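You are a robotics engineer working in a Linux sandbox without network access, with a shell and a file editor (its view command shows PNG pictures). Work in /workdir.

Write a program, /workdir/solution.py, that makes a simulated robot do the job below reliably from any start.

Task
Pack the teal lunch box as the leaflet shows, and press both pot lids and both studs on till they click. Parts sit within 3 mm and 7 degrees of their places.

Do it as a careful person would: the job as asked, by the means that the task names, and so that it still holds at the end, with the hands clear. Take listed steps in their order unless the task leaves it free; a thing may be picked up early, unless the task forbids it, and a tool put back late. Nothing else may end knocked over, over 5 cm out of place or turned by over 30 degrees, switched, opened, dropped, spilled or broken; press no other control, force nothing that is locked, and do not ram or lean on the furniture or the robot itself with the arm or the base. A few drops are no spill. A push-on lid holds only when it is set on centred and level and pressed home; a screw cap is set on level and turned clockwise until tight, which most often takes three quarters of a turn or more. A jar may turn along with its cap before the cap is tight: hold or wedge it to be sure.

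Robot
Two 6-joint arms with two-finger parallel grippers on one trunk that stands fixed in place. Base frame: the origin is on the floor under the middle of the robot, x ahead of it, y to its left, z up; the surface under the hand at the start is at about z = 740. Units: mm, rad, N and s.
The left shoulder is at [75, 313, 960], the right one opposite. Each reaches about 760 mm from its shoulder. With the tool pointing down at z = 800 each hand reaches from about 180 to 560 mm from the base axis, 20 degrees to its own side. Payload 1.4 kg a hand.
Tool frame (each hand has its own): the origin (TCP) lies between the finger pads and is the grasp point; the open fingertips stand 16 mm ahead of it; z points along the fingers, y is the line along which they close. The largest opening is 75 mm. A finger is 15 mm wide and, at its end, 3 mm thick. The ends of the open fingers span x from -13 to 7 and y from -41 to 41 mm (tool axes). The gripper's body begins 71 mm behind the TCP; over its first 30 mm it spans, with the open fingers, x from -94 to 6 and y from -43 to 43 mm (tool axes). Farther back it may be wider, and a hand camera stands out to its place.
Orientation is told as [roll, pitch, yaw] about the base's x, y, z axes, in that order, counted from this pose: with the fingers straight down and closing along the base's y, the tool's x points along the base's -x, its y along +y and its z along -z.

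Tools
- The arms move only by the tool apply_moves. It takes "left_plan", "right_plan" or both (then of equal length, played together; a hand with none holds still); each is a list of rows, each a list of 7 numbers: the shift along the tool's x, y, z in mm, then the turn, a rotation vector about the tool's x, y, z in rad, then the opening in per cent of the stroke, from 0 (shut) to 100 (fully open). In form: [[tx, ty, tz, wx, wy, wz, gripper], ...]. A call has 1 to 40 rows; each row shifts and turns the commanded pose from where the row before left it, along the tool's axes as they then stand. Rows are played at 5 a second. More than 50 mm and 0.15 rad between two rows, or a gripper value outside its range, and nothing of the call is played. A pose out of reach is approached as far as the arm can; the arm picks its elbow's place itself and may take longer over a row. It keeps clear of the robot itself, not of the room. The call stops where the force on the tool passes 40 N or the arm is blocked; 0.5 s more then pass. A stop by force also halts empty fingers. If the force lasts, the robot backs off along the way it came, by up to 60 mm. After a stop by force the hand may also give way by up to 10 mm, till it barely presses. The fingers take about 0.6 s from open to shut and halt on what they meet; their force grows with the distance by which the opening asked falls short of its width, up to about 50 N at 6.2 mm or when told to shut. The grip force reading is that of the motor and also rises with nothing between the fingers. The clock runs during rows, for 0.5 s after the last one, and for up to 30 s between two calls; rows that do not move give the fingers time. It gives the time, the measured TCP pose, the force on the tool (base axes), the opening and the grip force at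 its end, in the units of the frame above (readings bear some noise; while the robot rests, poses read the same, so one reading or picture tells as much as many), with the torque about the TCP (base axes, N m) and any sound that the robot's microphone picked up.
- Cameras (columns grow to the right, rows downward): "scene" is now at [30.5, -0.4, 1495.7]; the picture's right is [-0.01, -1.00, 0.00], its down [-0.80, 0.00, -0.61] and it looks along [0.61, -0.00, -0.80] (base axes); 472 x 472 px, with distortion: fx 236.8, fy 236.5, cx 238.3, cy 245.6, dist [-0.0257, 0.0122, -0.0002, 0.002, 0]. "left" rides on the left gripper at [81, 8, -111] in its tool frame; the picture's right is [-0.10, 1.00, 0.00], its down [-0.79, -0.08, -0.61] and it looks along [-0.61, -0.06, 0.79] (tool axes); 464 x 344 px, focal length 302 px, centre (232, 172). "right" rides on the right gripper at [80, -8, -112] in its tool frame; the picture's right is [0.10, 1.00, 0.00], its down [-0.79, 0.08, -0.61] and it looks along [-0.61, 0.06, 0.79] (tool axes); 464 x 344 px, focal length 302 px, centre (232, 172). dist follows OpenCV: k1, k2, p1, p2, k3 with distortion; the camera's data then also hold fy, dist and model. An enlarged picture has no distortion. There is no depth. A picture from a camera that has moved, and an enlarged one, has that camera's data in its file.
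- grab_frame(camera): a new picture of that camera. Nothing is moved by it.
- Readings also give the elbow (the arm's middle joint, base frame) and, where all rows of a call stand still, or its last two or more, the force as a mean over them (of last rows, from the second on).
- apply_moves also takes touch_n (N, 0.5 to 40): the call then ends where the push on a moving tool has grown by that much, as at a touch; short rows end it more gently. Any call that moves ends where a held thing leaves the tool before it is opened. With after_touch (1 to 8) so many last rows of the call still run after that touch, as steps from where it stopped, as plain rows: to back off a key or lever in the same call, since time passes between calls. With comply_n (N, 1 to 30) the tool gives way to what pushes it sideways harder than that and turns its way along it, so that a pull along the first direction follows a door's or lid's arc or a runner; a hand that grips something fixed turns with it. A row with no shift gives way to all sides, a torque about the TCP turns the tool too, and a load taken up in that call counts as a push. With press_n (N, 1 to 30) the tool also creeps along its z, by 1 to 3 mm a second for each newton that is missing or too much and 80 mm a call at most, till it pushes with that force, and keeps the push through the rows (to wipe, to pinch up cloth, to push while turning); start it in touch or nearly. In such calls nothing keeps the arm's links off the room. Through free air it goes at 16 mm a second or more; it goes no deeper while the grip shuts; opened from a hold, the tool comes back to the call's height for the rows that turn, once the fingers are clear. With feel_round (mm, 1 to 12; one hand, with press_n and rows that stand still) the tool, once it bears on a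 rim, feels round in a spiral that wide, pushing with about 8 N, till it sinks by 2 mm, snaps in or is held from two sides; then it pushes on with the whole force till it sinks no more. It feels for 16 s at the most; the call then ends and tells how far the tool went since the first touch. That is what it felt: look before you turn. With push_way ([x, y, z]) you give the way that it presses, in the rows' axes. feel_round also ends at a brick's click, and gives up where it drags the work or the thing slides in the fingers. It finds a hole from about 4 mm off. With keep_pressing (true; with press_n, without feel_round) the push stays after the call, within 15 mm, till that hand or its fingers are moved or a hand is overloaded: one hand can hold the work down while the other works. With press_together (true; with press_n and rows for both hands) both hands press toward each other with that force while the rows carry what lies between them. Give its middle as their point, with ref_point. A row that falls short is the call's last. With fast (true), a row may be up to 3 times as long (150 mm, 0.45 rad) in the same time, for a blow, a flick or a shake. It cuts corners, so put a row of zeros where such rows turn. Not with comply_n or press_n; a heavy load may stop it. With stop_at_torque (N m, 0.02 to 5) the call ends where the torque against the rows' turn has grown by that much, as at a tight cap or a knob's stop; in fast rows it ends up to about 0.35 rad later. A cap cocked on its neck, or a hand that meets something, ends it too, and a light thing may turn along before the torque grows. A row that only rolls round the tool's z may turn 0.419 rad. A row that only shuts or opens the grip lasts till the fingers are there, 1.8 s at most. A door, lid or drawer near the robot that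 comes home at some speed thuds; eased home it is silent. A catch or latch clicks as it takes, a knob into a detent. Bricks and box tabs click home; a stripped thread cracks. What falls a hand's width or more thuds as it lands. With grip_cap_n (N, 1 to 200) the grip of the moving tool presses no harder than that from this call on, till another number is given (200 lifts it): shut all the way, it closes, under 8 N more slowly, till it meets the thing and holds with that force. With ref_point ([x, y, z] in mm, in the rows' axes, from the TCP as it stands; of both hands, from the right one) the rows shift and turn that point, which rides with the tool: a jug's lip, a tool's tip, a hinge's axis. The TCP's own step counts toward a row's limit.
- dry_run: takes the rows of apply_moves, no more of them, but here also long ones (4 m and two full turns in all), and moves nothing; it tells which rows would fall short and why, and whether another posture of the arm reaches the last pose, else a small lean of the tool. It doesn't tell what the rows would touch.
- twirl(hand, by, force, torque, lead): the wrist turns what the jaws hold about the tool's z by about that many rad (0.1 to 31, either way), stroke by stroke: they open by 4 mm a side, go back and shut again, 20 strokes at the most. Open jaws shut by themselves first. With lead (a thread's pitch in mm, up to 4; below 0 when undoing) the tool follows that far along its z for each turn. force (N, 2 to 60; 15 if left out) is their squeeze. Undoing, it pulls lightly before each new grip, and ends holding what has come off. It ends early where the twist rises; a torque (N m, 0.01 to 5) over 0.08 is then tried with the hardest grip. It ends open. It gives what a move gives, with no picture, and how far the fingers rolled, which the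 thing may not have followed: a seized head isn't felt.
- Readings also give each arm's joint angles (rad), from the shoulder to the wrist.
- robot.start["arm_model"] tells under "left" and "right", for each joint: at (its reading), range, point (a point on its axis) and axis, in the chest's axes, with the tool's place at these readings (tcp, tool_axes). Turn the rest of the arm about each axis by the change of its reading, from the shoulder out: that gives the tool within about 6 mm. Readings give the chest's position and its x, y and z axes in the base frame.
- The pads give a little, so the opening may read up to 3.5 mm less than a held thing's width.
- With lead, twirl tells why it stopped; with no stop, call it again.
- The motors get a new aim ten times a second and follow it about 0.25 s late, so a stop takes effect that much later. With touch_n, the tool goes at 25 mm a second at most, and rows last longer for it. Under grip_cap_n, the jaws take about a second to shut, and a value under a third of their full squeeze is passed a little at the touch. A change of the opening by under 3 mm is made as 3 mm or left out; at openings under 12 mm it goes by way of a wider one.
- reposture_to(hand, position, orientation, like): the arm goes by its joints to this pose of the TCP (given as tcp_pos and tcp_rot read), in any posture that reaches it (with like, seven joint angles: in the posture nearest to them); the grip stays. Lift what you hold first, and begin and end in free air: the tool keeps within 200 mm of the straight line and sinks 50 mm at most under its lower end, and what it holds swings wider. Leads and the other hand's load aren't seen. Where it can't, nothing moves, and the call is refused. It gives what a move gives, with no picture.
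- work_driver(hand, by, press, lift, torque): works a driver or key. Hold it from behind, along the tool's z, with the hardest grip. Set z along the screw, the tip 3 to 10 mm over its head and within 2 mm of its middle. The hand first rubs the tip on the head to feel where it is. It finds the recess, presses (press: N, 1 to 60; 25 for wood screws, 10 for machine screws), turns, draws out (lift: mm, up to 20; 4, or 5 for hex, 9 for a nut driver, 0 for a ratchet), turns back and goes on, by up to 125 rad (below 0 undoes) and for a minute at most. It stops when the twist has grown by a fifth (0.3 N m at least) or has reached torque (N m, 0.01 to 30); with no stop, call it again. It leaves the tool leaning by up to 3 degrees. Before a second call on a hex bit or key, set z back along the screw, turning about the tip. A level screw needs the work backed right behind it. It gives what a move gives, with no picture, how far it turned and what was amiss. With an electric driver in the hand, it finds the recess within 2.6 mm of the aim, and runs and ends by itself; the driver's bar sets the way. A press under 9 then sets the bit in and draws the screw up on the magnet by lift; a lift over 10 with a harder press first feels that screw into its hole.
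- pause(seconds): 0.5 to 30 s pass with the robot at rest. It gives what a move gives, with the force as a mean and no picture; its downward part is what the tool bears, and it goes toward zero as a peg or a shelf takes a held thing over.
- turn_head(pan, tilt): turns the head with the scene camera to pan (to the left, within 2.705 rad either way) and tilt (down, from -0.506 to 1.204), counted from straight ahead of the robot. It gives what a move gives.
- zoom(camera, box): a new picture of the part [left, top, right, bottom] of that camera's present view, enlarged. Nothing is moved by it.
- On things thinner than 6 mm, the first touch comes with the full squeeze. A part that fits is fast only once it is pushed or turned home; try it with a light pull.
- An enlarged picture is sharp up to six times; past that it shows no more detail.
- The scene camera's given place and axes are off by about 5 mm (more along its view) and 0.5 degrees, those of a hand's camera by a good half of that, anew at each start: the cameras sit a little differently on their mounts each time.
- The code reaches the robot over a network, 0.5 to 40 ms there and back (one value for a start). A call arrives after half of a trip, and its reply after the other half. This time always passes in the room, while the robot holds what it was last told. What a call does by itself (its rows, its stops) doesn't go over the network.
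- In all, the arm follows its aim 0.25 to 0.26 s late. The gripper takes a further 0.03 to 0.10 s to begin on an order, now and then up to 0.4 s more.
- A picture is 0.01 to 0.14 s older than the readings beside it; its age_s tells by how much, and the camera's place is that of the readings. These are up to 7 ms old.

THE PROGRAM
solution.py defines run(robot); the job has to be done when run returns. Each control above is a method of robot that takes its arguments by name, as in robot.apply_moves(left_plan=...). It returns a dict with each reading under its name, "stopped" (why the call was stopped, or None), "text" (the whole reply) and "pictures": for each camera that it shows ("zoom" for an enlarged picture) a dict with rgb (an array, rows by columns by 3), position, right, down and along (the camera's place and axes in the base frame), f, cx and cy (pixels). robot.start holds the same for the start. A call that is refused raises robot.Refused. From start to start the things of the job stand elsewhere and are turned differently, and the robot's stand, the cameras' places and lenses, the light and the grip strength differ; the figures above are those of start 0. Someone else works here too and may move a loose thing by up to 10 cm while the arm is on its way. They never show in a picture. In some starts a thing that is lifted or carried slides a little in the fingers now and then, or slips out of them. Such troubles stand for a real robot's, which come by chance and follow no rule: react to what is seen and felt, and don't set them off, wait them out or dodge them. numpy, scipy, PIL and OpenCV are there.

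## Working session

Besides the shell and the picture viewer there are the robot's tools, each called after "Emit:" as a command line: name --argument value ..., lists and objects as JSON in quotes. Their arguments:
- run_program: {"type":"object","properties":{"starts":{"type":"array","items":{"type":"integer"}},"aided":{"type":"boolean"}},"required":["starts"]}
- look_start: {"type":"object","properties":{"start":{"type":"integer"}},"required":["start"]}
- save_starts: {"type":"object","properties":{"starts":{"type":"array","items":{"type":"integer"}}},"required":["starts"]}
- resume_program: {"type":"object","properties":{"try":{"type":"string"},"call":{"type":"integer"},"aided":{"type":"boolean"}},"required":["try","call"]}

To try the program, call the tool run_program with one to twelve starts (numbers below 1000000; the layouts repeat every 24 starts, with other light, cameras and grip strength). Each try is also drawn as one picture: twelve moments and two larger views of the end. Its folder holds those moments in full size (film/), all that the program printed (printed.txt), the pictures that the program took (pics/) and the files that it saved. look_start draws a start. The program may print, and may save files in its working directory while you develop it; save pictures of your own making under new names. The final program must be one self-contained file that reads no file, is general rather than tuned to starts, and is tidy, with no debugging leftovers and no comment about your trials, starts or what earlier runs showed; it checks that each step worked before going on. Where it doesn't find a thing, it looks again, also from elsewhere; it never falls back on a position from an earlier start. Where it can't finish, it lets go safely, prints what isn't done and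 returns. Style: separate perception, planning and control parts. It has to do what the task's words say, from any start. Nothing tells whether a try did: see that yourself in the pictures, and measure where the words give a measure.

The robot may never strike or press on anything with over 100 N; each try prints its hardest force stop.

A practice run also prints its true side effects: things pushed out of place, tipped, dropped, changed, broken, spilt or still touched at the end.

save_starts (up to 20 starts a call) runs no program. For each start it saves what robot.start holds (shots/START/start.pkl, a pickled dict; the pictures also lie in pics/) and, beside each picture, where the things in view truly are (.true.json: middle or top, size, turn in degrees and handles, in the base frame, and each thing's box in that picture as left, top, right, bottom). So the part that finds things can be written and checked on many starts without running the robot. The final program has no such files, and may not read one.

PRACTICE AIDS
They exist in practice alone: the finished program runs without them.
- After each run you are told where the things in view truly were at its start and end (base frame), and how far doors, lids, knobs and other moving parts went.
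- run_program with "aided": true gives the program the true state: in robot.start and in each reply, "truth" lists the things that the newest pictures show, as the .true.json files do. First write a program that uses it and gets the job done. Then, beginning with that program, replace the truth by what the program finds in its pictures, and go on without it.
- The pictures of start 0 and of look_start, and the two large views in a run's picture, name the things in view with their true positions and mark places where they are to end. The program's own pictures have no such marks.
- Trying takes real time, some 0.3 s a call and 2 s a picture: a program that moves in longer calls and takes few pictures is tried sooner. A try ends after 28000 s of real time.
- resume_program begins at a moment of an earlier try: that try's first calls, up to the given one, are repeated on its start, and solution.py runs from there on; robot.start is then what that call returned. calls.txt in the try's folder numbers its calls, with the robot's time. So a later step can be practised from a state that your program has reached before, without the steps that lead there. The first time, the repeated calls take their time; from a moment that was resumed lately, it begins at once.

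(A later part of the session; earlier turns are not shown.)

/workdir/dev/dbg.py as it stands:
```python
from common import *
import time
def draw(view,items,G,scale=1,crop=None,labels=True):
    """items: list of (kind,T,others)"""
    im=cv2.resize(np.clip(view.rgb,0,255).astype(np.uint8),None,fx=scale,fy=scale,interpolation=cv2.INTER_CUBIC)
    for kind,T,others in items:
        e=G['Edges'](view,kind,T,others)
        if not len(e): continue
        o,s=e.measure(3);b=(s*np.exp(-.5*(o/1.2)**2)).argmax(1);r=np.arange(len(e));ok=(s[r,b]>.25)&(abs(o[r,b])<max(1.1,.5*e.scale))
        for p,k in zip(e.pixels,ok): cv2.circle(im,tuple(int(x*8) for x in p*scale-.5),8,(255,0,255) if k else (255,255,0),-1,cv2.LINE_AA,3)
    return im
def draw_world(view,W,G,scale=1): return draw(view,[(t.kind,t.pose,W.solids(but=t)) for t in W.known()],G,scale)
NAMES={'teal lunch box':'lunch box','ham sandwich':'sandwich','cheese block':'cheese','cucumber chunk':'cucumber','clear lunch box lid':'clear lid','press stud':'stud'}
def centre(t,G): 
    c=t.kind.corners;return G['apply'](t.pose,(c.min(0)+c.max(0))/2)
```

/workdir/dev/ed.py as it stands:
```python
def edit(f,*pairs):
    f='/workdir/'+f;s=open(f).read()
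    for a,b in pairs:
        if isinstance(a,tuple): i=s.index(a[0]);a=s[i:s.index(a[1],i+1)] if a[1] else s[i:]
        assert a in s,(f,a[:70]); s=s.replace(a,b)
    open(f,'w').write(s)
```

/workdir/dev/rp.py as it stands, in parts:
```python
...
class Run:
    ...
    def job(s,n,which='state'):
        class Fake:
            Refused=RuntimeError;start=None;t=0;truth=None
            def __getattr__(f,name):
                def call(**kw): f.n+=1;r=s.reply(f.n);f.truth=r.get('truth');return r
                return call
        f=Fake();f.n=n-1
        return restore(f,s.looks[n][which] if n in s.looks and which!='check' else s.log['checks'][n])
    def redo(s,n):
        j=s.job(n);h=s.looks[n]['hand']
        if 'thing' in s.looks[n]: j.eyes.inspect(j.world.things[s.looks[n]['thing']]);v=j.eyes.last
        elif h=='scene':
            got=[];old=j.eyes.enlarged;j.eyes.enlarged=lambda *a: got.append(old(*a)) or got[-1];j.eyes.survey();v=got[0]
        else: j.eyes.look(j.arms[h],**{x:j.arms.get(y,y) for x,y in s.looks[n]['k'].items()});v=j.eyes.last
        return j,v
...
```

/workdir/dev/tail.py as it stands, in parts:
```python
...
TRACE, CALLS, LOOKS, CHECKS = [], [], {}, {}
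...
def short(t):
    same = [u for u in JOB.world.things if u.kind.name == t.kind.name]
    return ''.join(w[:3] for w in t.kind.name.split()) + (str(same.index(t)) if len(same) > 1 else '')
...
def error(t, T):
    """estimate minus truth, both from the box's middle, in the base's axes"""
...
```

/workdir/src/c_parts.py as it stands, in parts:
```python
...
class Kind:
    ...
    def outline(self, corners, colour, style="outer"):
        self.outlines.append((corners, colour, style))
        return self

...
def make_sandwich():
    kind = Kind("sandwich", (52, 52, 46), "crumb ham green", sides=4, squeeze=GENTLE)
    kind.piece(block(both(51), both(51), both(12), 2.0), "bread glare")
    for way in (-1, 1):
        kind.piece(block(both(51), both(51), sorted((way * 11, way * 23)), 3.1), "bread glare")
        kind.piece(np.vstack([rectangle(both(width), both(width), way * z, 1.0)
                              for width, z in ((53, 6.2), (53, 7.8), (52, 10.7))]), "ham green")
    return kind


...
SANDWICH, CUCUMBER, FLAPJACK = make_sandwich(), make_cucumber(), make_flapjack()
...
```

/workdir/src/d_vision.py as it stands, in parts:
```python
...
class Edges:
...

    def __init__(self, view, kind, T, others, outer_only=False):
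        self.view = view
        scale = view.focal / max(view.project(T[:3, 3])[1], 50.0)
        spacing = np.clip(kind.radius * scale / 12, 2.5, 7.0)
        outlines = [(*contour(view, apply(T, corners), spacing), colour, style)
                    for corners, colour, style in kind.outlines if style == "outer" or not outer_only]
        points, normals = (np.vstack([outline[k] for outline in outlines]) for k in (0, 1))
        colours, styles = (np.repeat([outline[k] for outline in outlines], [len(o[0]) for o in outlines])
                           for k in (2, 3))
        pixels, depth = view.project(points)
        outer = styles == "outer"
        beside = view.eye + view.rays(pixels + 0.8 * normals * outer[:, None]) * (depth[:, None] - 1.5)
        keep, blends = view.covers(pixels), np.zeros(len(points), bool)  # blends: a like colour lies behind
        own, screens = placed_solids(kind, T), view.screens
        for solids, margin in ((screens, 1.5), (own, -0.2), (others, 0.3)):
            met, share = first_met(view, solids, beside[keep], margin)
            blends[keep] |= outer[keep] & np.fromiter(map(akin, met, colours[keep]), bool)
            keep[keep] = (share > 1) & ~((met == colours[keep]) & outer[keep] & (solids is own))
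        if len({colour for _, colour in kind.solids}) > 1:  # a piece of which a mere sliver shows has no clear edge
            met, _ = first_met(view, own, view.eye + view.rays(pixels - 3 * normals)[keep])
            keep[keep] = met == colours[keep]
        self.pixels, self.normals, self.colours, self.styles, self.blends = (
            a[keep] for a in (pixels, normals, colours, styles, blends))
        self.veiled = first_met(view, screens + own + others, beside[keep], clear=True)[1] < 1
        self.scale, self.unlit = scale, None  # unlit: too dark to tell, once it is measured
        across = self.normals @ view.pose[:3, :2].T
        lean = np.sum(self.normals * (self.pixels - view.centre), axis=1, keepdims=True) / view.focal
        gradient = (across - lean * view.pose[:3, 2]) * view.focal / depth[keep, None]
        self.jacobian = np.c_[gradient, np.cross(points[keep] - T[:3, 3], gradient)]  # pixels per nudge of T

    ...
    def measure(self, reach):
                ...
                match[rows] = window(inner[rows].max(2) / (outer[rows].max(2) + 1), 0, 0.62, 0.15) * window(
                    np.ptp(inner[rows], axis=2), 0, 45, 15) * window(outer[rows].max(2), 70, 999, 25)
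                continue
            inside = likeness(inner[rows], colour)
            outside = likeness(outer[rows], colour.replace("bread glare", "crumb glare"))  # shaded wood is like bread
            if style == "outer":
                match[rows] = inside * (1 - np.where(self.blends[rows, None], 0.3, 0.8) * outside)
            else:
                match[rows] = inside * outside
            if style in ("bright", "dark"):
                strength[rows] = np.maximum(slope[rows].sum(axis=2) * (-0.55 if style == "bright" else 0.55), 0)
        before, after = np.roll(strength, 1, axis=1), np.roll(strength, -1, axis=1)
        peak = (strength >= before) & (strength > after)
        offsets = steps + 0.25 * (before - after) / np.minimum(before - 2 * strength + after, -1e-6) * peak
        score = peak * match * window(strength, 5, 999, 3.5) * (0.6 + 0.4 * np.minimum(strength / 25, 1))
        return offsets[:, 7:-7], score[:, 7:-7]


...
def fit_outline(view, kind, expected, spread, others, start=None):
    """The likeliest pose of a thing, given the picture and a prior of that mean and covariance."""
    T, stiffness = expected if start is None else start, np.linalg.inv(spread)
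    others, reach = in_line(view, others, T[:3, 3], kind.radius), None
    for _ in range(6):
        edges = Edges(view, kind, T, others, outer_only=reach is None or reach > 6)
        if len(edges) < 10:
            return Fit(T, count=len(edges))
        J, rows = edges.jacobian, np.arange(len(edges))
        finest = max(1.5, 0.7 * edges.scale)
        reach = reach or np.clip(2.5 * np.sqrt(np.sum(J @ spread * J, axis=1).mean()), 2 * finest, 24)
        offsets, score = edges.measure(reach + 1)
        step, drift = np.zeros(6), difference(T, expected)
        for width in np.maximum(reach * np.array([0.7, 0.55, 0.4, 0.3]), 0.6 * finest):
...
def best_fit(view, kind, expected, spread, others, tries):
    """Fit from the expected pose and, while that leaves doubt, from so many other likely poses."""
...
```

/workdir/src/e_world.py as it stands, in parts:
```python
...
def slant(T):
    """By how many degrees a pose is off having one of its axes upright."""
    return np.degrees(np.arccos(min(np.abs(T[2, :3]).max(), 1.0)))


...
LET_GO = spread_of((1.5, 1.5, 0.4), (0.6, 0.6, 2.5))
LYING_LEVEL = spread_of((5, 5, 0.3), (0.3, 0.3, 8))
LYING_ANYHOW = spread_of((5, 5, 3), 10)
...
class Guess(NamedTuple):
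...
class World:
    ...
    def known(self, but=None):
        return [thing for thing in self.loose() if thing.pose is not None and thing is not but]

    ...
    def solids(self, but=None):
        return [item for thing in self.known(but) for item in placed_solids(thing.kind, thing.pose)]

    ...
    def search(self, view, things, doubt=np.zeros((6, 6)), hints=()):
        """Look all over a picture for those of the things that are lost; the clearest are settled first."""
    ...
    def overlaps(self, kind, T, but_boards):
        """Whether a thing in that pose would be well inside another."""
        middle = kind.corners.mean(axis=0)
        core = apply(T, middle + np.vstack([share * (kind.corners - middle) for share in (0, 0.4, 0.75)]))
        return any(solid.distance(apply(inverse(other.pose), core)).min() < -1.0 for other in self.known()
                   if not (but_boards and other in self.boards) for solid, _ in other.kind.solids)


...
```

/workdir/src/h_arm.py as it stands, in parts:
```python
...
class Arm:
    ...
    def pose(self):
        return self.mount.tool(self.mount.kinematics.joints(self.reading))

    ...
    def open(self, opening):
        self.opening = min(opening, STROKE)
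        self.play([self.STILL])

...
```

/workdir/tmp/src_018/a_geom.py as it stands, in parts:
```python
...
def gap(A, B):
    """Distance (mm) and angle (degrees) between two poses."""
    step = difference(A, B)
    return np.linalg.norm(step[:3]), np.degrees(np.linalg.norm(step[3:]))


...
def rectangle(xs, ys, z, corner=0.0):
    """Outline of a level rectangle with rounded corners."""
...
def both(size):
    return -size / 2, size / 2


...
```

View /workdir/tmp/a.png

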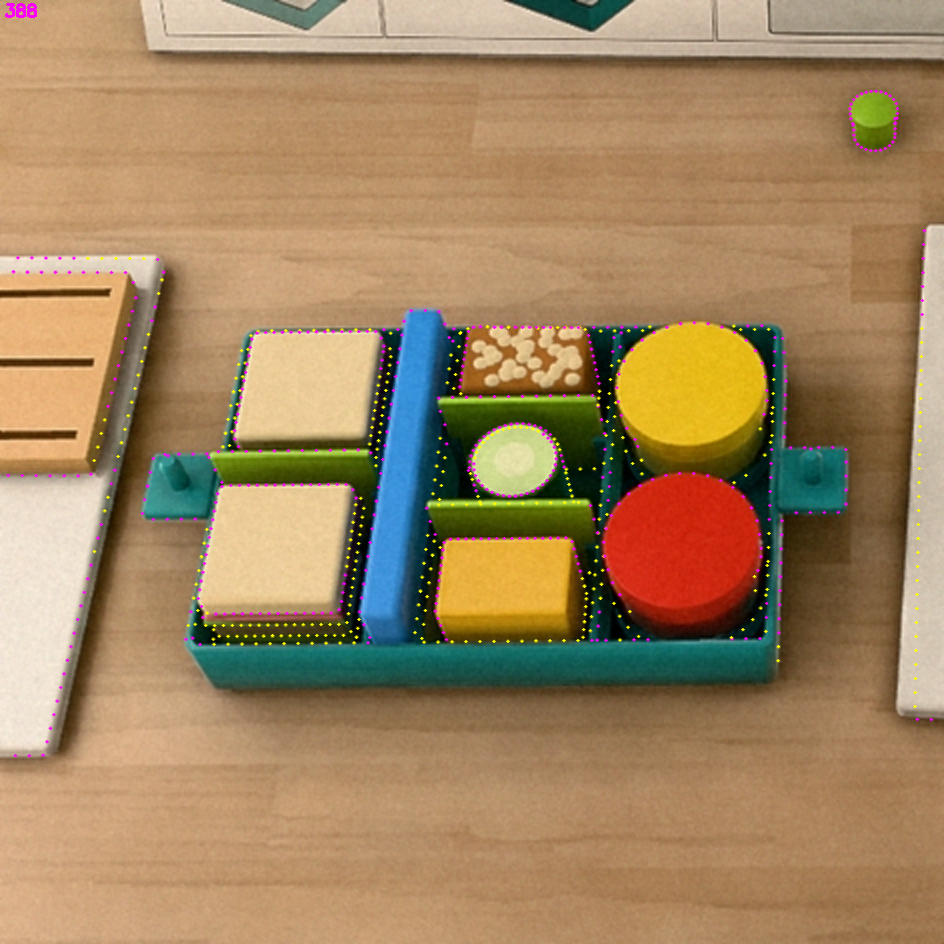

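```bash
cd /workdir/dev; export OMP_NUM_THREADS=1; python3 - <<'E'
from rp import *
import rp
R=Run('020_start2');j,v=R.redo(388);W=j.world;t=[t for t in W.known() if short(t)=='san0'][0];p=t.pose;t.pose=None
b=rp.best_fit
def bf(view,kind,e,sp,o,tr):
    f=b(view,kind,e,sp,o,tr);print('  ',tr,e[:3,3],'anyhow' if sp[3,3]>.01 else 'level',round(f.quality,2),f.count,f.pose[:3,3],round(slant(f.pose),1),W.overlaps(kind,f.pose,False));return f
rp.best_fit=bf
W.search(v,[t],hints=[Guess(p,LYING_LEVEL,.15)]);print(p[:3,3],t.pose[:3,3],slant(t.pose))
E
```

```text
   0 [509.6 239.9 767.1] level 0.3 83 [512.9 241.1 767.1] 0.1 False
   0 [509.6 239.9 765.1] anyhow 0.54 80 [513.2 241.1 764.8] 6.3 False
   0 [511.5 245.  767. ] level 0.41 75 [514.7 242.4 767. ] 0.0 False
   0 [511.5 245.  765. ] anyhow 0.52 81 [514.  241.5 763.7] 6.1 False
   0 [510.8 246.2 767. ] level 0.29 84 [513.  241.1 767. ] 0.1 False
   0 [510.8 246.2 765. ] anyhow 0.52 81 [514.  241.6 763.7] 6.0 False
   0 [507.8 240.1 770.5] level 0.23 98 [507.2 240.2 770.5] 0.0 False
   0 [507.8 240.1 768.5] anyhow 0.24 97 [508.  242.6 768.5] 5.6 False
   0 [510.6 242.8 770.5] level 0.21 115 [509.8 237.7 770.5] 0.0 False
   0 [510.6 242.8 768.5] anyhow 0.17 117 [510.7 245.4 768.2] 12.8 False
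   0 [507.  240.1 770.5] level 0.22 98 [507.1 240.2 770.5] 0.0 False
   0 [507.  240.1 768.5] anyhow 0.26 88 [507.7 243.2 768.8] 8.0 False
   0 [509.9 242.9 770.5] level 0.19 118 [509.8 238.6 770.5] 0.0 False
   0 [509.9 242.9 768.5] anyhow 0.19 109 [510.1 243.7 768.6] 8.5 False
   0 [512.9 244.  767. ] level 0.26 70 [512.1 243.1 767. ] 0.0 False
   0 [512.9 244.  765. ] anyhow 0.54 74 [513.3 244.  764.7] 6.3 False
   0 [513.7 244.3 767. ] level 0.26 66 [512.4 242.9 767. ] 0.0 False
   0 [513.7 244.3 765. ] anyhow 0.5 63 [513.7 246.2 764.1] 10.1 True
   4 [509.6 239.9 767.1] level 0.39 80 [514.7 242.4 767.1] 0.1 False
   4 [509.6 239.9 765.1] anyhow 0.55 80 [513.1 241.1 764.8] 6.3 False
   4 [511.5 245.  767. ] level 0.41 79 [514.4 242.3 767. ] 0.1 False
   4 [511.5 245.  765. ] anyhow 0.53 81 [514.  241.6 763.6] 6.1 False
   4 [510.8 246.2 767. ] level 0.42 75 [514.7 242.4 767. ] 0.1 False
   4 [510.8 246.2 765. ] anyhow 0.52 81 [514.  241.6 763.7] 6.0 False
   4 [507.8 240.1 770.5] level 0.23 98 [507.2 240.2 770.5] 0.0 False
   4 [507.8 240.1 768.5] anyhow 0.29 82 [507.4 243.7 768.8] 13.5 False
   4 [510.6 242.8 770.5] level 0.22 113 [509.9 237.7 770.5] 0.0 False
   4 [510.6 242.8 768.5] anyhow 0.22 116 [512.1 239.5 767.3] 6.2 False
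   4 [507.  240.1 770.5] level 0.25 95 [506.3 240.2 770.5] 0.0 False
   4 [507.  240.1 768.5] anyhow 0.27 87 [507.4 243.3 768.8] 10.5 False
   4 [509.9 242.9 770.5] level 0.24 115 [507.8 237.9 770.5] 0.0 False
   4 [509.9 242.9 768.5] anyhow 0.22 115 [512.  239.4 767.3] 6.0 False
   4 [512.9 244.  767. ] level 0.32 65 [512.2 243.3 767. ] 0.0 False
   4 [512.9 244.  765. ] anyhow 0.54 74 [513.3 244.  764.7] 6.3 False
   4 [513.7 244.3 767. ] level 0.29 70 [512.5 241.1 767. ] 0.0 False
   4 [513.7 244.3 765. ] anyhow 0.55 73 [513.  243.9 765.1] 6.4 False
   4 [509.6 239.9 767.1] level 0.39 80 [514.7 242.4 767.1] 0.1 False
   4 [509.6 239.9 765.1] anyhow 0.55 80 [513.1 241.1 764.8] 6.3 False
[509.6 239.9 767.1] [509.6 239.3 770.1] 6.305880151482647
```

```bash
cd /workdir; cp -r src tmp/src_020; export OMP_NUM_THREADS=1; cat > dev/ins.py <<'E'
"""replay all inspects of a run: fit of each loose soft thing, with a narrow and a wide prior"""
from rp import *
for name in sys.argv[1:]:
    R=Run(name)
    for n,l in R.looks.items():
        if 'thing' not in l: continue
        j=R.job(n)
        if not any(t.kind is SANDWICH and gap(t.pose,j.world.box.pose)[0]<110 for t in j.world.known()): continue
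        j,v=R.redo(n);W=j.world
        for t in W.known():
            if t.kind is SANDWICH and gap(t.pose,W.box.pose)[0]<110:
                f=best_fit(v,t.kind,t.pose,LET_GO,W.solids(but=t),2);g=best_fit(v,t.kind,t.pose,LYING_LEVEL,W.solids(but=t),4);h=best_fit(v,t.kind,t.pose,LYING_ANYHOW,W.solids(but=t),4)
                print(name,n,short(t),error(t,t.pose),'%.2f n%d'%(f.quality,f.count),'| wide %.2f'%g.quality,(g.pose-t.pose)[:2,3],'| any %.2f'%h.quality,(h.pose-t.pose)[:3,3],round(slant(h.pose)))
E
cd dev; python3 ins.py 020_start2 020_start4 019_start4; cd ..; python3 - <<'E'
exec(open('dev/ed.py').read())
edit('src/c_parts.py',('''(52, 10.7))]), "ham green")
''','''(52, 10.7))]), "ham green")
        kind.outline(rectangle(both(49.2), both(49.2), way * 22.15, 2.2), "bread glare", "crease")
'''))
edit('src/d_vision.py',('if style == "outer" or not outer_only]','if style in ("outer", "crease") or not coarse]'),('others, outer_only=False)','others, coarse=False)'),('outer_only=reach','coarse=reach'),
('''            else:
                match[rows] = inside * outside
            if style in ("bright", "dark"):
''','''            elif style == "crease":
                match[rows] = inside
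            else:
                match[rows] = inside * outside
'''))
E
cd dev; python3 ins.py 020_start2 020_start4 019_start4
```

```text
020_start2 167 san0  ERR[-0.   1.   0.2] tilt 0/0 0.60 n57 | wide 0.45 [2.1 0.1] | any 0.53 [ 2.7  1.  -0.9] 6
020_start2 189 san1  ERR[-0.9 -0.3  0.1] tilt 1/0 0.60 n95 | wide 0.60 [0. 0.] | any 0.50 [ 3.5  0.9 -4.5] 7
020_start2 210 san1  ERR[-1.3  0.1  0.2] tilt 0/0 0.54 n112 | wide 0.54 [0.  0.1] | any 0.43 [ 3.3  1.1 -4.4] 7
020_start2 388 san0  ERR[0.  1.  0.2] tilt 0/0 0.57 n57 | wide 0.39 [5.1 2.5] | any 0.54 [ 2.2  0.6 -0.4] 7
020_start2 388 san1  ERR[-1.2  0.1  0.2] tilt 1/0 0.53 n112 | wide 0.52 [0. 0.] | any 0.41 [ 3.1  0.9 -4.1] 7
020_start2 412 san0  ERR[-0.6  0.8  0.2] tilt 0/0 0.67 n56 | wide 0.52 [1.9 0.1] | any 0.50 [ 2.5  1.3 -0.9] 6
020_start2 412 san1  ERR[-1.3  0.1  0.4] tilt 1/0 0.54 n112 | wide 0.54 [-0. -0.] | any 0.42 [ 3.3  0.8 -4.4] 7
020_start4 171 san1  ERR[0.5 0.1 0.2] tilt 0/0 0.70 n54 | wide 0.45 [1. 1.] | any 0.59 [ 1.2  1.5 -1.2] 12
020_start4 197 san0  ERR[1.1 0.3 0.2] tilt 0/0 0.62 n112 | wide 0.61 [0. 0.] | any 0.49 [ 0.6 -0.1 -0.8] 5
020_start4 409 san0  ERR[0.1 0.2 0.3] tilt 0/0 0.64 n111 | wide 0.63 [-0.  0.] | any 0.51 [ 0.9 -0.1 -1.2] 5
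020_start4 409 san1  ERR[0.5 0.1 0.2] tilt 0/0 0.71 n54 | wide 0.71 [0. 0.] | any 0.57 [ 1.4  1.5 -1.5] 11
019_start4 184 san1  ERR[ 1.4 -0.3  0.3] tilt 0/0 0.51 n69 | wide 0.42 [0.2 2.1] | any 0.58 [ 2.2  2.  -2.7] 8
020_start2 167 san0  ERR[-0.3  0.9  0.3] tilt 1/0 0.68 n111 | wide 0.65 [0.1 0.1] | any 0.70 [-2.9 -1.4  4.6] 2
020_start2 189 san1  ERR[-0.9 -0.2  0.2] tilt 1/0 0.61 n152 | wide 0.61 [0.  0.1] | any 0.61 [-0.9 -0.5  2.3] 3
020_start2 210 san1  ERR[-1.3  0.1  0.2] tilt 1/0 0.56 n166 | wide 0.55 [0.  0.1] | any 0.60 [-1.  -0.5  2.4] 3
020_start2 388 san0  ERR[-0.3  0.9  0.3] tilt 1/0 0.66 n112 | wide 0.65 [0.1 0.1] | any 0.68 [-3.3 -1.6  5.1] 2
020_start2 388 san1  ERR[-1.2  0.1  0.2] tilt 1/0 0.56 n165 | wide 0.55 [0.  0.1] | any 0.60 [-1.1 -0.6  2.3] 3
020_start2 412 san0  ERR[-0.8  0.7  0.3] tilt 1/0 0.73 n113 | wide 0.73 [0.1 0.1] | any 0.77 [-2.4 -1.2  3.8] 2
020_start2 412 san1  ERR[-1.3  0.1  0.4] tilt 1/0 0.57 n166 | wide 0.56 [0. 0.] | any 0.59 [-1.3 -0.8  2.6] 3
020_start4 171 san1  ERR[0.4 0.1 0.2] tilt 0/0 0.72 n108 | wide 0.73 [0.1 0.1] | any 0.75 [-3.2 -0.9  4.3] 1
020_start4 197 san0  ERR[1.1 0.3 0.3] tilt 0/0 0.65 n165 | wide 0.63 [0.1 0.1] | any 0.61 [-1.6 -0.7  2.9] 2
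020_start4 409 san0  ERR[0.  0.3 0.3] tilt 0/0 0.65 n165 | wide 0.62 [0. 0.] | any 0.62 [-0.5 -0.3  1.3] 2
020_start4 409 san1  ERR[0.4 0.1 0.3] tilt 1/0 0.71 n111 | wide 0.71 [0.1 0. ] | any 0.74 [-1.7 -0.5  2.4] 1
019_start4 184 san1  ERR[-0.5 -0.3  0.3] tilt 0/0 0.77 n109 | wide 0.75 [0.1 0.1] | any 0.82 [-2.4 -0.7  3.3] 1
```

```bash
cd /workdir; export OMP_NUM_THREADS=1; grep -n -A8 'if style == "outer":' src/d_vision.py; cat dev/hs.py; cd dev; python3 - <<'E'
from rp import *
for name in ('020_start2','020_start4'):
    R=Run(name)
    for n,l in R.looks.items():
        if l['hand']=='scene': continue
        j=R.job(n);a=j.arms[l['hand']]
        if a.load is not None and a.load.kind is SANDWICH: R.redo(n);print(name,TRACE[-1][:170])
E
```

```text
204:            if style == "outer":
205-                match[rows] = inside * (1 - np.where(self.blends[rows, None], 0.3, 0.8) * outside)
206-            elif style == "crease":
207-                match[rows] = inside
208-            else:
209-                match[rows] = inside * outside
210-                strength[rows] = np.maximum(slope[rows].sum(axis=2) * (-0.55 if style == "bright" else 0.55), 0)
211-        before, after = np.roll(strength, 1, axis=1), np.roll(strength, -1, axis=1)
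212-        peak = (strength >= before) & (strength > after)
"""replay the held looks of a run with the present estimator, carrying the grip along"""
from hv import *
for name in sys.argv[1:]:
    R=Run(name);prev=None
    for n,L in R.looks.items():
        if L['hand']=='scene' or L['state']['arms'][L['hand']]['load'] is None: prev=None;continue
        j,arm,v,tool,t,w=held_view(R,n)
        if prev is not None: t.grip,t.spread=prev
        else: t.spread=HELD;g0=t.grip;print('\n',short(t),end=' ')
        TRACE.append('');r=j.eyes.follow_load(v,tool,t,w);prev=t.grip,t.spread
        print(n,'/'.join(FITS),deg(difference(t.grip,g0)).round(1),end=' ')
020_start2   look#152 l held[True 84 [-1.4  0.   0.3 -0.   0.6  0.2]] cam0.1/0.1 fooboa:87 fla:71 ERR[-2.1 -1.   0.2] tilt 0/0
020_start2   look#154 l held[True 81 [ 0.2 -0.   0.   0.   0.5 -0. ]] cam0.9/0.2 lunbox:82 fooboa:55d2 ERR[-0.8  1.1  0.4] tilt 1/0
020_start2   look#157 l held[True 86 [ 0.2 -0.  -0.  -0.   0.3 -0.1]] cam0.6/0.1 lunbox:83 fooboa:51 redpot:93 ERR[-0.5  0.4  0.5] tilt 0/0
020_start2   look#177 l held[True 88 [ 0.2  0.  -1.3  0.2  0.2 -0.2]] cam0.4/0.0 fooboa:66 cuc:3n55 yelpot:75 ERR[-2.3  2.   0.9] tilt 0/0
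020_start2   look#179 l held[True 88 [ 0.5 -0.  -0.7  0.1  0.4  0. ]] cam0.8/0.5 lunbox:76 che:71 ERR[-0.2  0.2  0.4] tilt 0/0
020_start2   look#182 l held[True 89 [ 0.3  0.  -0.4  0.   0.2  0. ]] cam0.4/0.1 lunbox:74 che:74 ERR[ 1.1 -0.8 -0.1] tilt 1/1
020_start2   look#198 l held[True 82 [ 0.8 -0.1 -0.3  0.1  0.6  0.1]] cam0.4/0.0 lunbox:71 che:63 ERR[-0.4  0.7  0.8] tilt 0/0
020_start2   look#200 l held[True 76 [ 0.1  0.   0.   0.1  0.3 -0.1]] cam1.2/0.3 lunbox:85 fooboa:51 fla:51 lidboa:58 ERR[-0.8  0.1  0.6] tilt 0/0
020_start2   look#203 l held[True 74 [ 0.1 -0.   0.   0.1  0.3  0. ]] cam0.4/0.1 lunbox:82 fooboa:59d2 fla:66 ERR[-0.7 -0.1  0.6] tilt 0/0
020_start2   look#398 l held[True 78 [-0.3 -0.   3.9  0.1 -4.4 -0. ]] cam0.5/0.2 lunbox:68 san1:74 fooboa:58 ERR[-0.8 -1.   0.9] tilt 4/3
020_start2   look#400 l held[True 71 [-0.3 -0.2  1.3  0.4 -1.5 -0.2]] cam0.5/0.1 lunbox:79 san1:74 fooboa:64 ERR[-0.7 -1.   1.1] tilt 1/2
020_start2   look#403 l held[True 75 [-0.1 -0.   0.4 -0.  -0.5 -0. ]] cam0.3/0.2 lunbox:70 san1:57 fooboa:68d3 ERR[-1.9 -1.   0.6] tilt 1/1
020_start4   look#158 l held[True 72 [-0.3 -0.1 -0.2  0.   0.4  0.1]] cam0.3/0.1 fooboa:90d2 ERR[ 0.5  3.  -0. ] tilt 0/0
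020_start4   look#160 l held[True 59/59 [ 0.3  0.  -0.4 -0.1  1.5  0.1]] cam1.1/0.3 lunbox:80 ERR[2.3 0.4 0.4] tilt 1/1
020_start4   look#164 l held[True 73 [ 0.4  0.  -0.4 -0.   0.7 -0. ]] cam0.6/0.1 lunbox:79 ERR[ 2.4 -1.1  1.5] tilt 0/0
020_start4   look#182 l held[True 71 [-0.5 -0.1 -0.1  0.3  0.6 -0. ]] cam0.4/0.1 fooboa:81 fla:59 ERR[0.5 0.4 0.5] tilt 1/0
020_start4   look#184 l held[True 66/70 [ 0.2  0.  -0.2  0.1  0.3 -0. ]] cam1.8/0.2 lunbox:80 fooboa:63d2 fla:71 lidboa:55 ERR[0.7 0.4 1.2] tilt 0/1
020_start4   look#187 l held[True 68/67 [ 0.2  0.  -0.1  0.1  0.3 -0. ]] cam0.2/0.1 lunbox:80 fooboa:61 fla:72 ERR[0.5 1.1 1.1] tilt 0/0
```

View /workdir/tmp/leaf_019_start4.png

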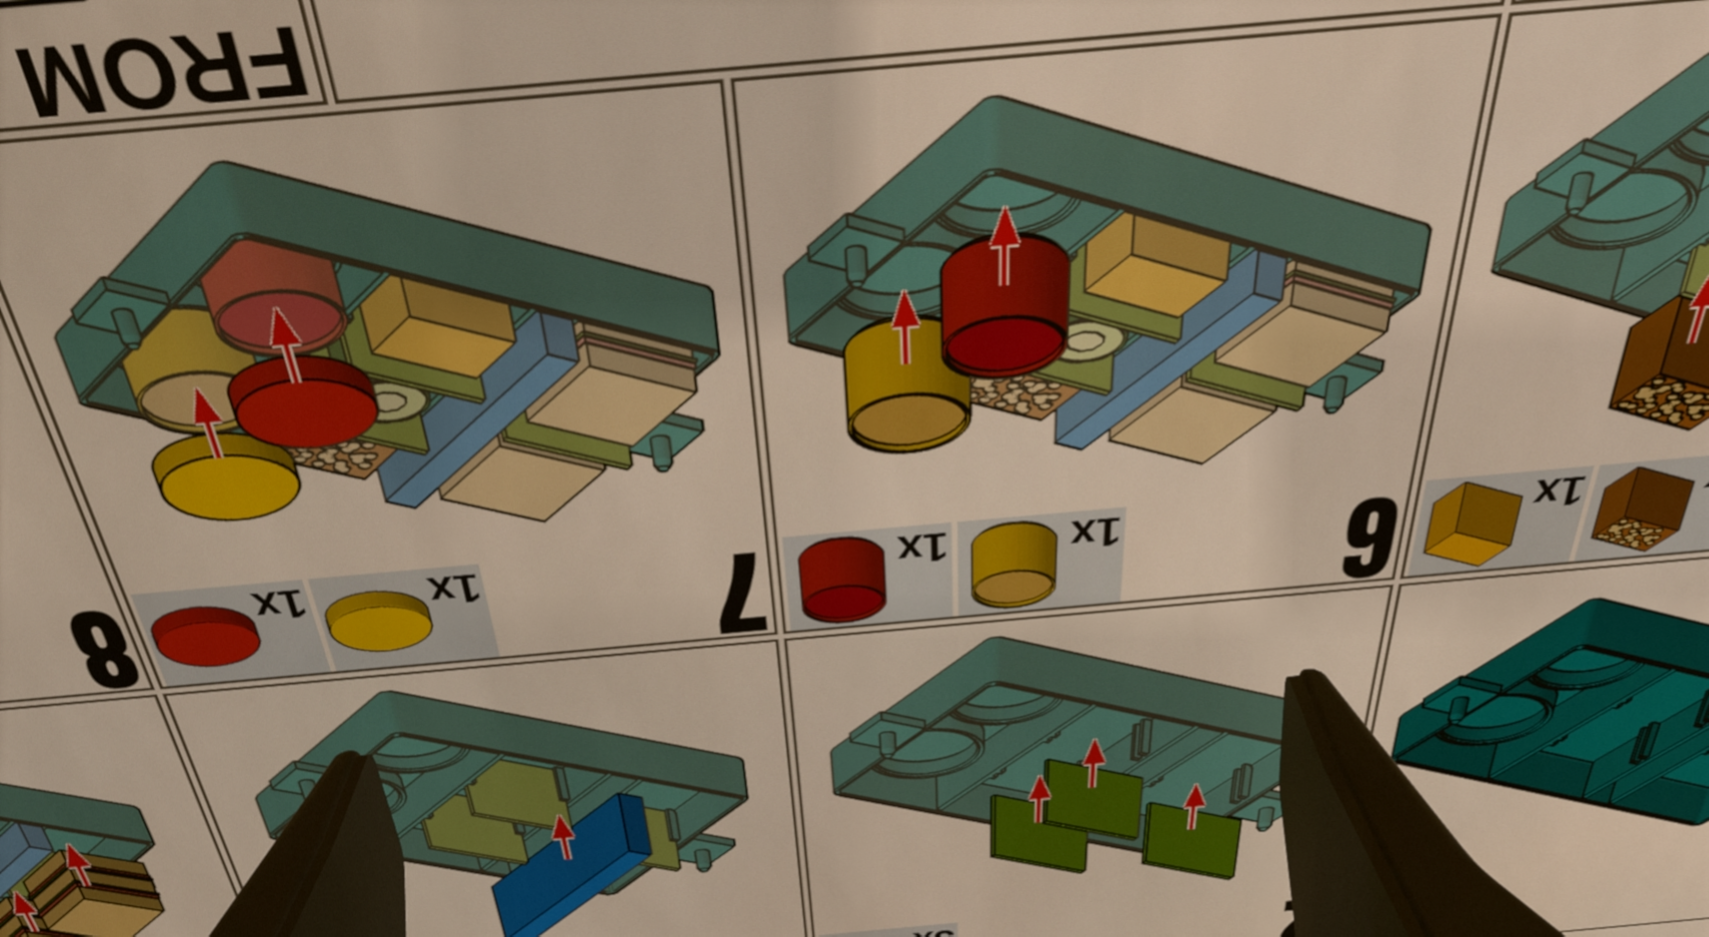

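```bash
cd /workdir; python3 - <<'E'
import cv2
im=cv2.imread('tmp/leaf_019_start4.png')[::-1,::-1].copy()
c=im[440:860,260:940];c=cv2.resize(c,None,fx=2.3,fy=2.3,interpolation=cv2.INTER_CUBIC);c=cv2.convertScaleAbs(c,alpha=1.5)
cv2.imwrite('tmp/p6.png',c);print(c.shape)
E
```

```text
(966, 1564, 3)
```

View /workdir/tmp/p6.png

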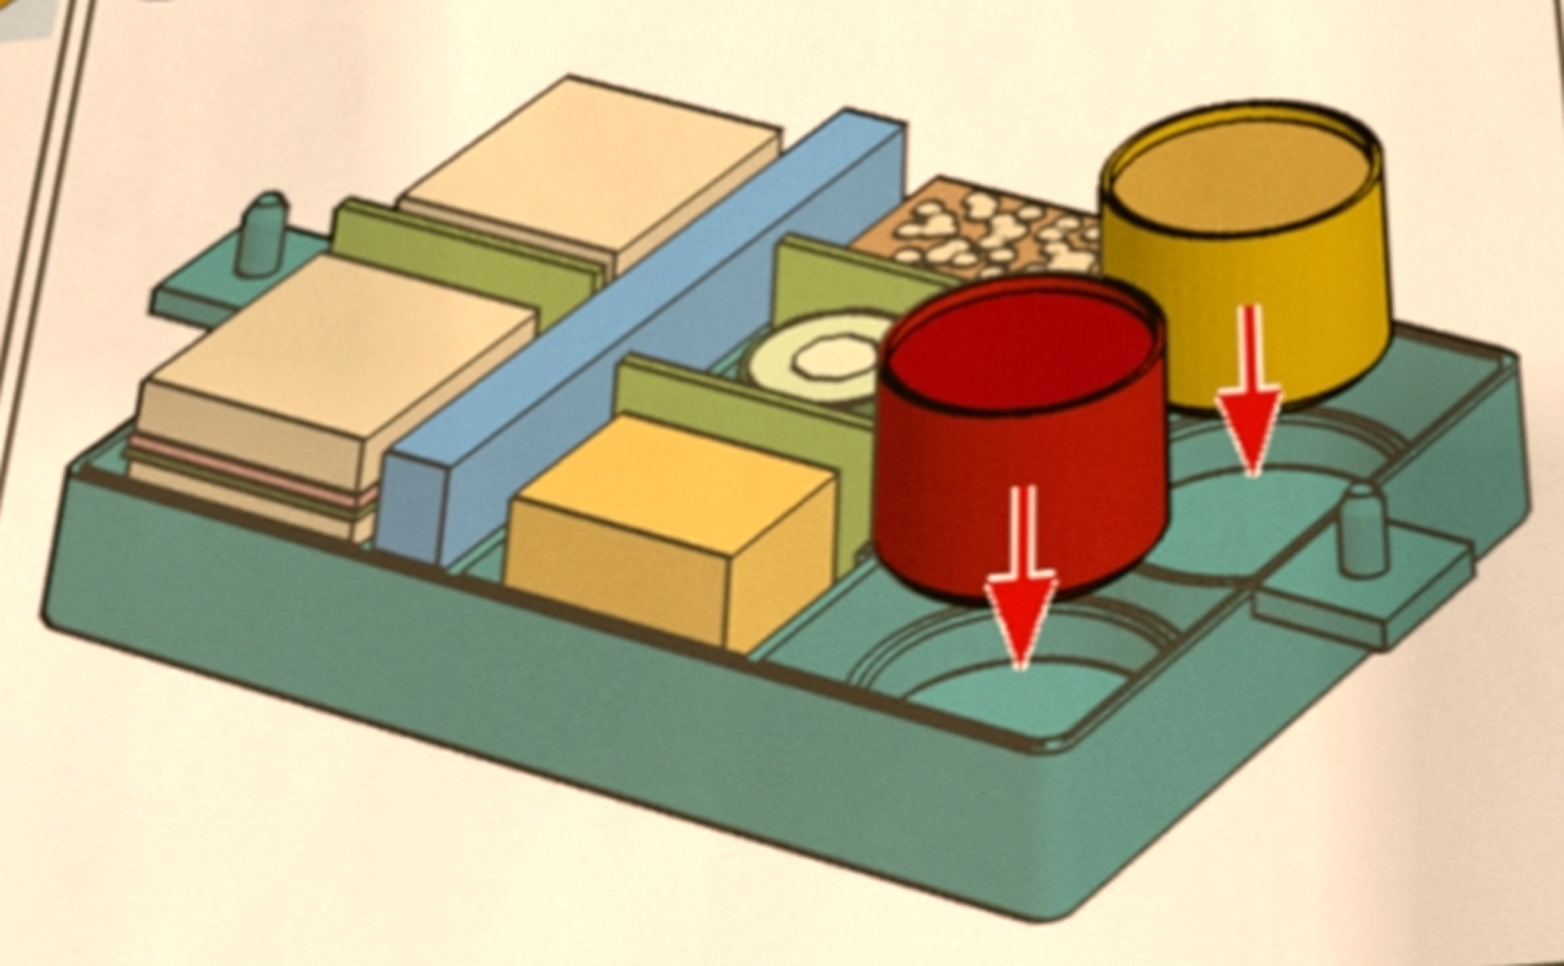

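```bash
cd /workdir; python3 - <<'E'
import numpy as np
from scipy.optimize import least_squares
np.set_printoptions(precision=1,suppress=True)
K=[((387,452),(-39.9,-69,54)),((447,467),(-24.9,-69,54)),((846,108),(-39.9,69,54)),((907,123),(-24.9,69,54)),
((336,209),(-105.1,-1.5,54)),((349,198),(-105.1,1.5,54)),((592,274),(-44.1,-1.5,54)),((602,266),(-44.1,1.5,54)),
((619,364),(-20.9,-25.5,54)),((629,355),(-20.9,-22.5,54)),((779,243),(-20.9,22.5,54)),((789,235),(-20.9,25.5,54)),
((1385,622),(135,-13.7,34)),((1471,543),(135,13.7,34)),((154,290),(-135,-13.7,34)),((1386,650),(135,-13.7,29)),
((1362,487),(122.1,0,49.7)),((270,197),(-122.1,0,49.7)),((1365,567),(122.1,0,34)),((257,267),(-122.1,0,34)),
((1047,748),(107.1,-71.2,34)),((1047,922),(107.1,-71.2,0))]
u=np.array([k[0] for k in K],float);X=np.array([k[1] for k in K],float)
def pr(p,X):
    P=np.r_[p,1].reshape(3,4);h=np.c_[X,np.ones(len(X))]@P.T;return h[:,:2]/h[:,2:]
A=np.linalg.lstsq(np.c_[X,np.ones(len(X))],u,rcond=None)[0].T
r=least_squares(lambda p:(pr(p,X)-u).ravel(),np.r_[A.ravel(),0,0,0],x_scale='jac');print(r.fun.reshape(-1,2).T)
def back(px,z): return least_squares(lambda q:pr(r.x,np.array([[*q,z]]))[0]-px,[0,0]).x
for name,z,pts in (('near sandwich',50,[(146,381),(363,438),(538,311),(329,253)]),('far sandwich',50,[(403,197),(617,251),(781,130),(568,75)]),('cheese',48,[(513,497),(730,558),(836,473),(621,414)]),('flapjack',46,[(939,176)]),('cucumber',48,[(838,357)])):
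    q=np.array([back(p,z) for p in pts]);print(name,q.tolist() and q.ravel(),q.mean(0))
E
```

```text
[[-2.8  3.1 -1.5  2.7  0.4 -2.5  4.1  4.2 -2.  -1.9 -2.1 -2.3 -2.   2.7
   2.2 -2.   0.2 -2.1  0.   0.1  2.2 -0.8]
 [-0.9  2.6 -0.3  0.7 -2.8  1.   0.6  1.1 -2.  -0.6 -1.6 -1.  -0.7  2.1
  -3.1 -4.   3.8  4.8 -1.1  0.7 -1.8  2.5]]
near sandwich [-99.8 -62.8 -50.  -61.7 -49.3 -11.6 -98.7 -10.9] [-74.4 -36.7]
far sandwich [-99.3  11.8 -49.6  12.4 -49.4  62.3 -99.9  62.8] [-74.5  37.3]
cheese [-14.1 -63.8  33.8 -63.8  33.4 -32.3 -14.3 -32.2] [  9.7 -48. ]
flapjack [-15.3  65.4] [-15.3  65.4]
cucumber [9.3 0.9] [9.3 0.9]
```

```bash
cd /workdir; python3 - <<'E'
import cv2,numpy as np
from scipy.optimize import least_squares
from scipy.ndimage import map_coordinates,gaussian_filter
np.set_printoptions(precision=2,suppress=True,linewidth=200)
im=cv2.imread('tmp/leaf_019_start4.png')[::-1,::-1].copy();g=gaussian_filter(im.max(2).astype(float),0.6)
def inter(l,m):
    p=np.cross(l,m);return p[:2]/p[2]
def line(a,b,t0=.15,t1=.85):
    a,b=np.array(a,float),np.array(b,float)
    for it in range(3):
        d=(b-a)/np.linalg.norm(b-a);n=np.array([-d[1],d[0]]);s=np.arange(-3,3.01,.1);ts=np.linspace(t0,t1,25);o=[]
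        for t in ts:
            P=a+(b-a)*t+s[:,None]*n;v=np.log(np.mean([map_coordinates(g,(P+k*d)[:,::-1].T,order=3) for k in(-1,0,1)],0));v=v-np.interp(s,s[[0,-1]],v[[0,-1]]);o.append(s[v.argmin()])
        k=np.polyfit(ts,o,1);a,b=a+n*k[1],b+n*(k[0]+k[1])
    return np.cross([*a,1],[*b,1])
def quad(q,rng=None):
    L=[line(q[k],q[(k+1)%4],*(rng or {}).get(k,())) for k in range(4)];return np.array([inter(L[k-1],L[k]) for k in range(4)])
f=lambda pts:(np.array(pts)+.5)/2.3-.5+(260,440)
R=lambda pts:(1708,936)-np.array(pts,float)
panels={6:(f([(387,452),(447,467),(907,123),(846,108)]),f([(146,381),(363,438),(538,311),(329,253)]),f([(403,197),(617,251),(781,130),(568,75)]),f([(513,497),(730,558),(836,473),(621,414)])),
7:(R([(577,361),(549,355),(386,501),(415,508)]),R([(695,391),(585,364),(526,418),(632,447)]),R([(604,468),(500,440),(441,494),(545,521)]),R([(513,343),(409,316),(369,352),(472,378)]))}
for k,(ice,s1,s2,ch) in panels.items():
    Q=[quad(ice),quad(s1),quad(s2,{1:(.3,.9)}),quad(ch)]
    # top faces of both sandwiches share one plane: a homography with free size and distance
    def H(p,X): h=np.c_[X,np.ones(len(X))]@np.r_[p,1].reshape(3,3).T;return h[:,:2]/h[:,2:]
    sq=np.array([(-1,-1),(1,-1),(1,1),(-1,1)])
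    def res(p):
        return np.r_[H(p[:8],sq*25+(0,-p[8]))-Q[1],H(p[:8],sq*25+(0,p[8]))-Q[2],H(p[:8],sq*p[9:11]+p[11:13])-Q[0],H(p[:8],sq*p[13:15]+p[15:17])-Q[3]].ravel()
    A=np.linalg.lstsq(np.c_[np.r_[sq*25+(0,-36),sq*25+(0,36)],np.ones(8)],np.r_[Q[1],Q[2]],rcond=None)[0].T
    r=least_squares(res,np.r_[A.ravel(),0,0,36,7,69,40,0,24,16,84,-48],x_scale='jac');print(k,'rms',r.fun.std(),'y',r.x[8],'ice half',r.x[9:11],'cheese half',r.x[13:15])
E
```

```text
6 rms 0.12611465452244802 y 36.20322935046397 ice half [ 7.14 67.53] cheese half [23.68 15.8 ]
7 rms 1.2514388529973404 y 34.99018622711393 ice half [ 8.16 70.37] cheese half [30.45 17.69]
```

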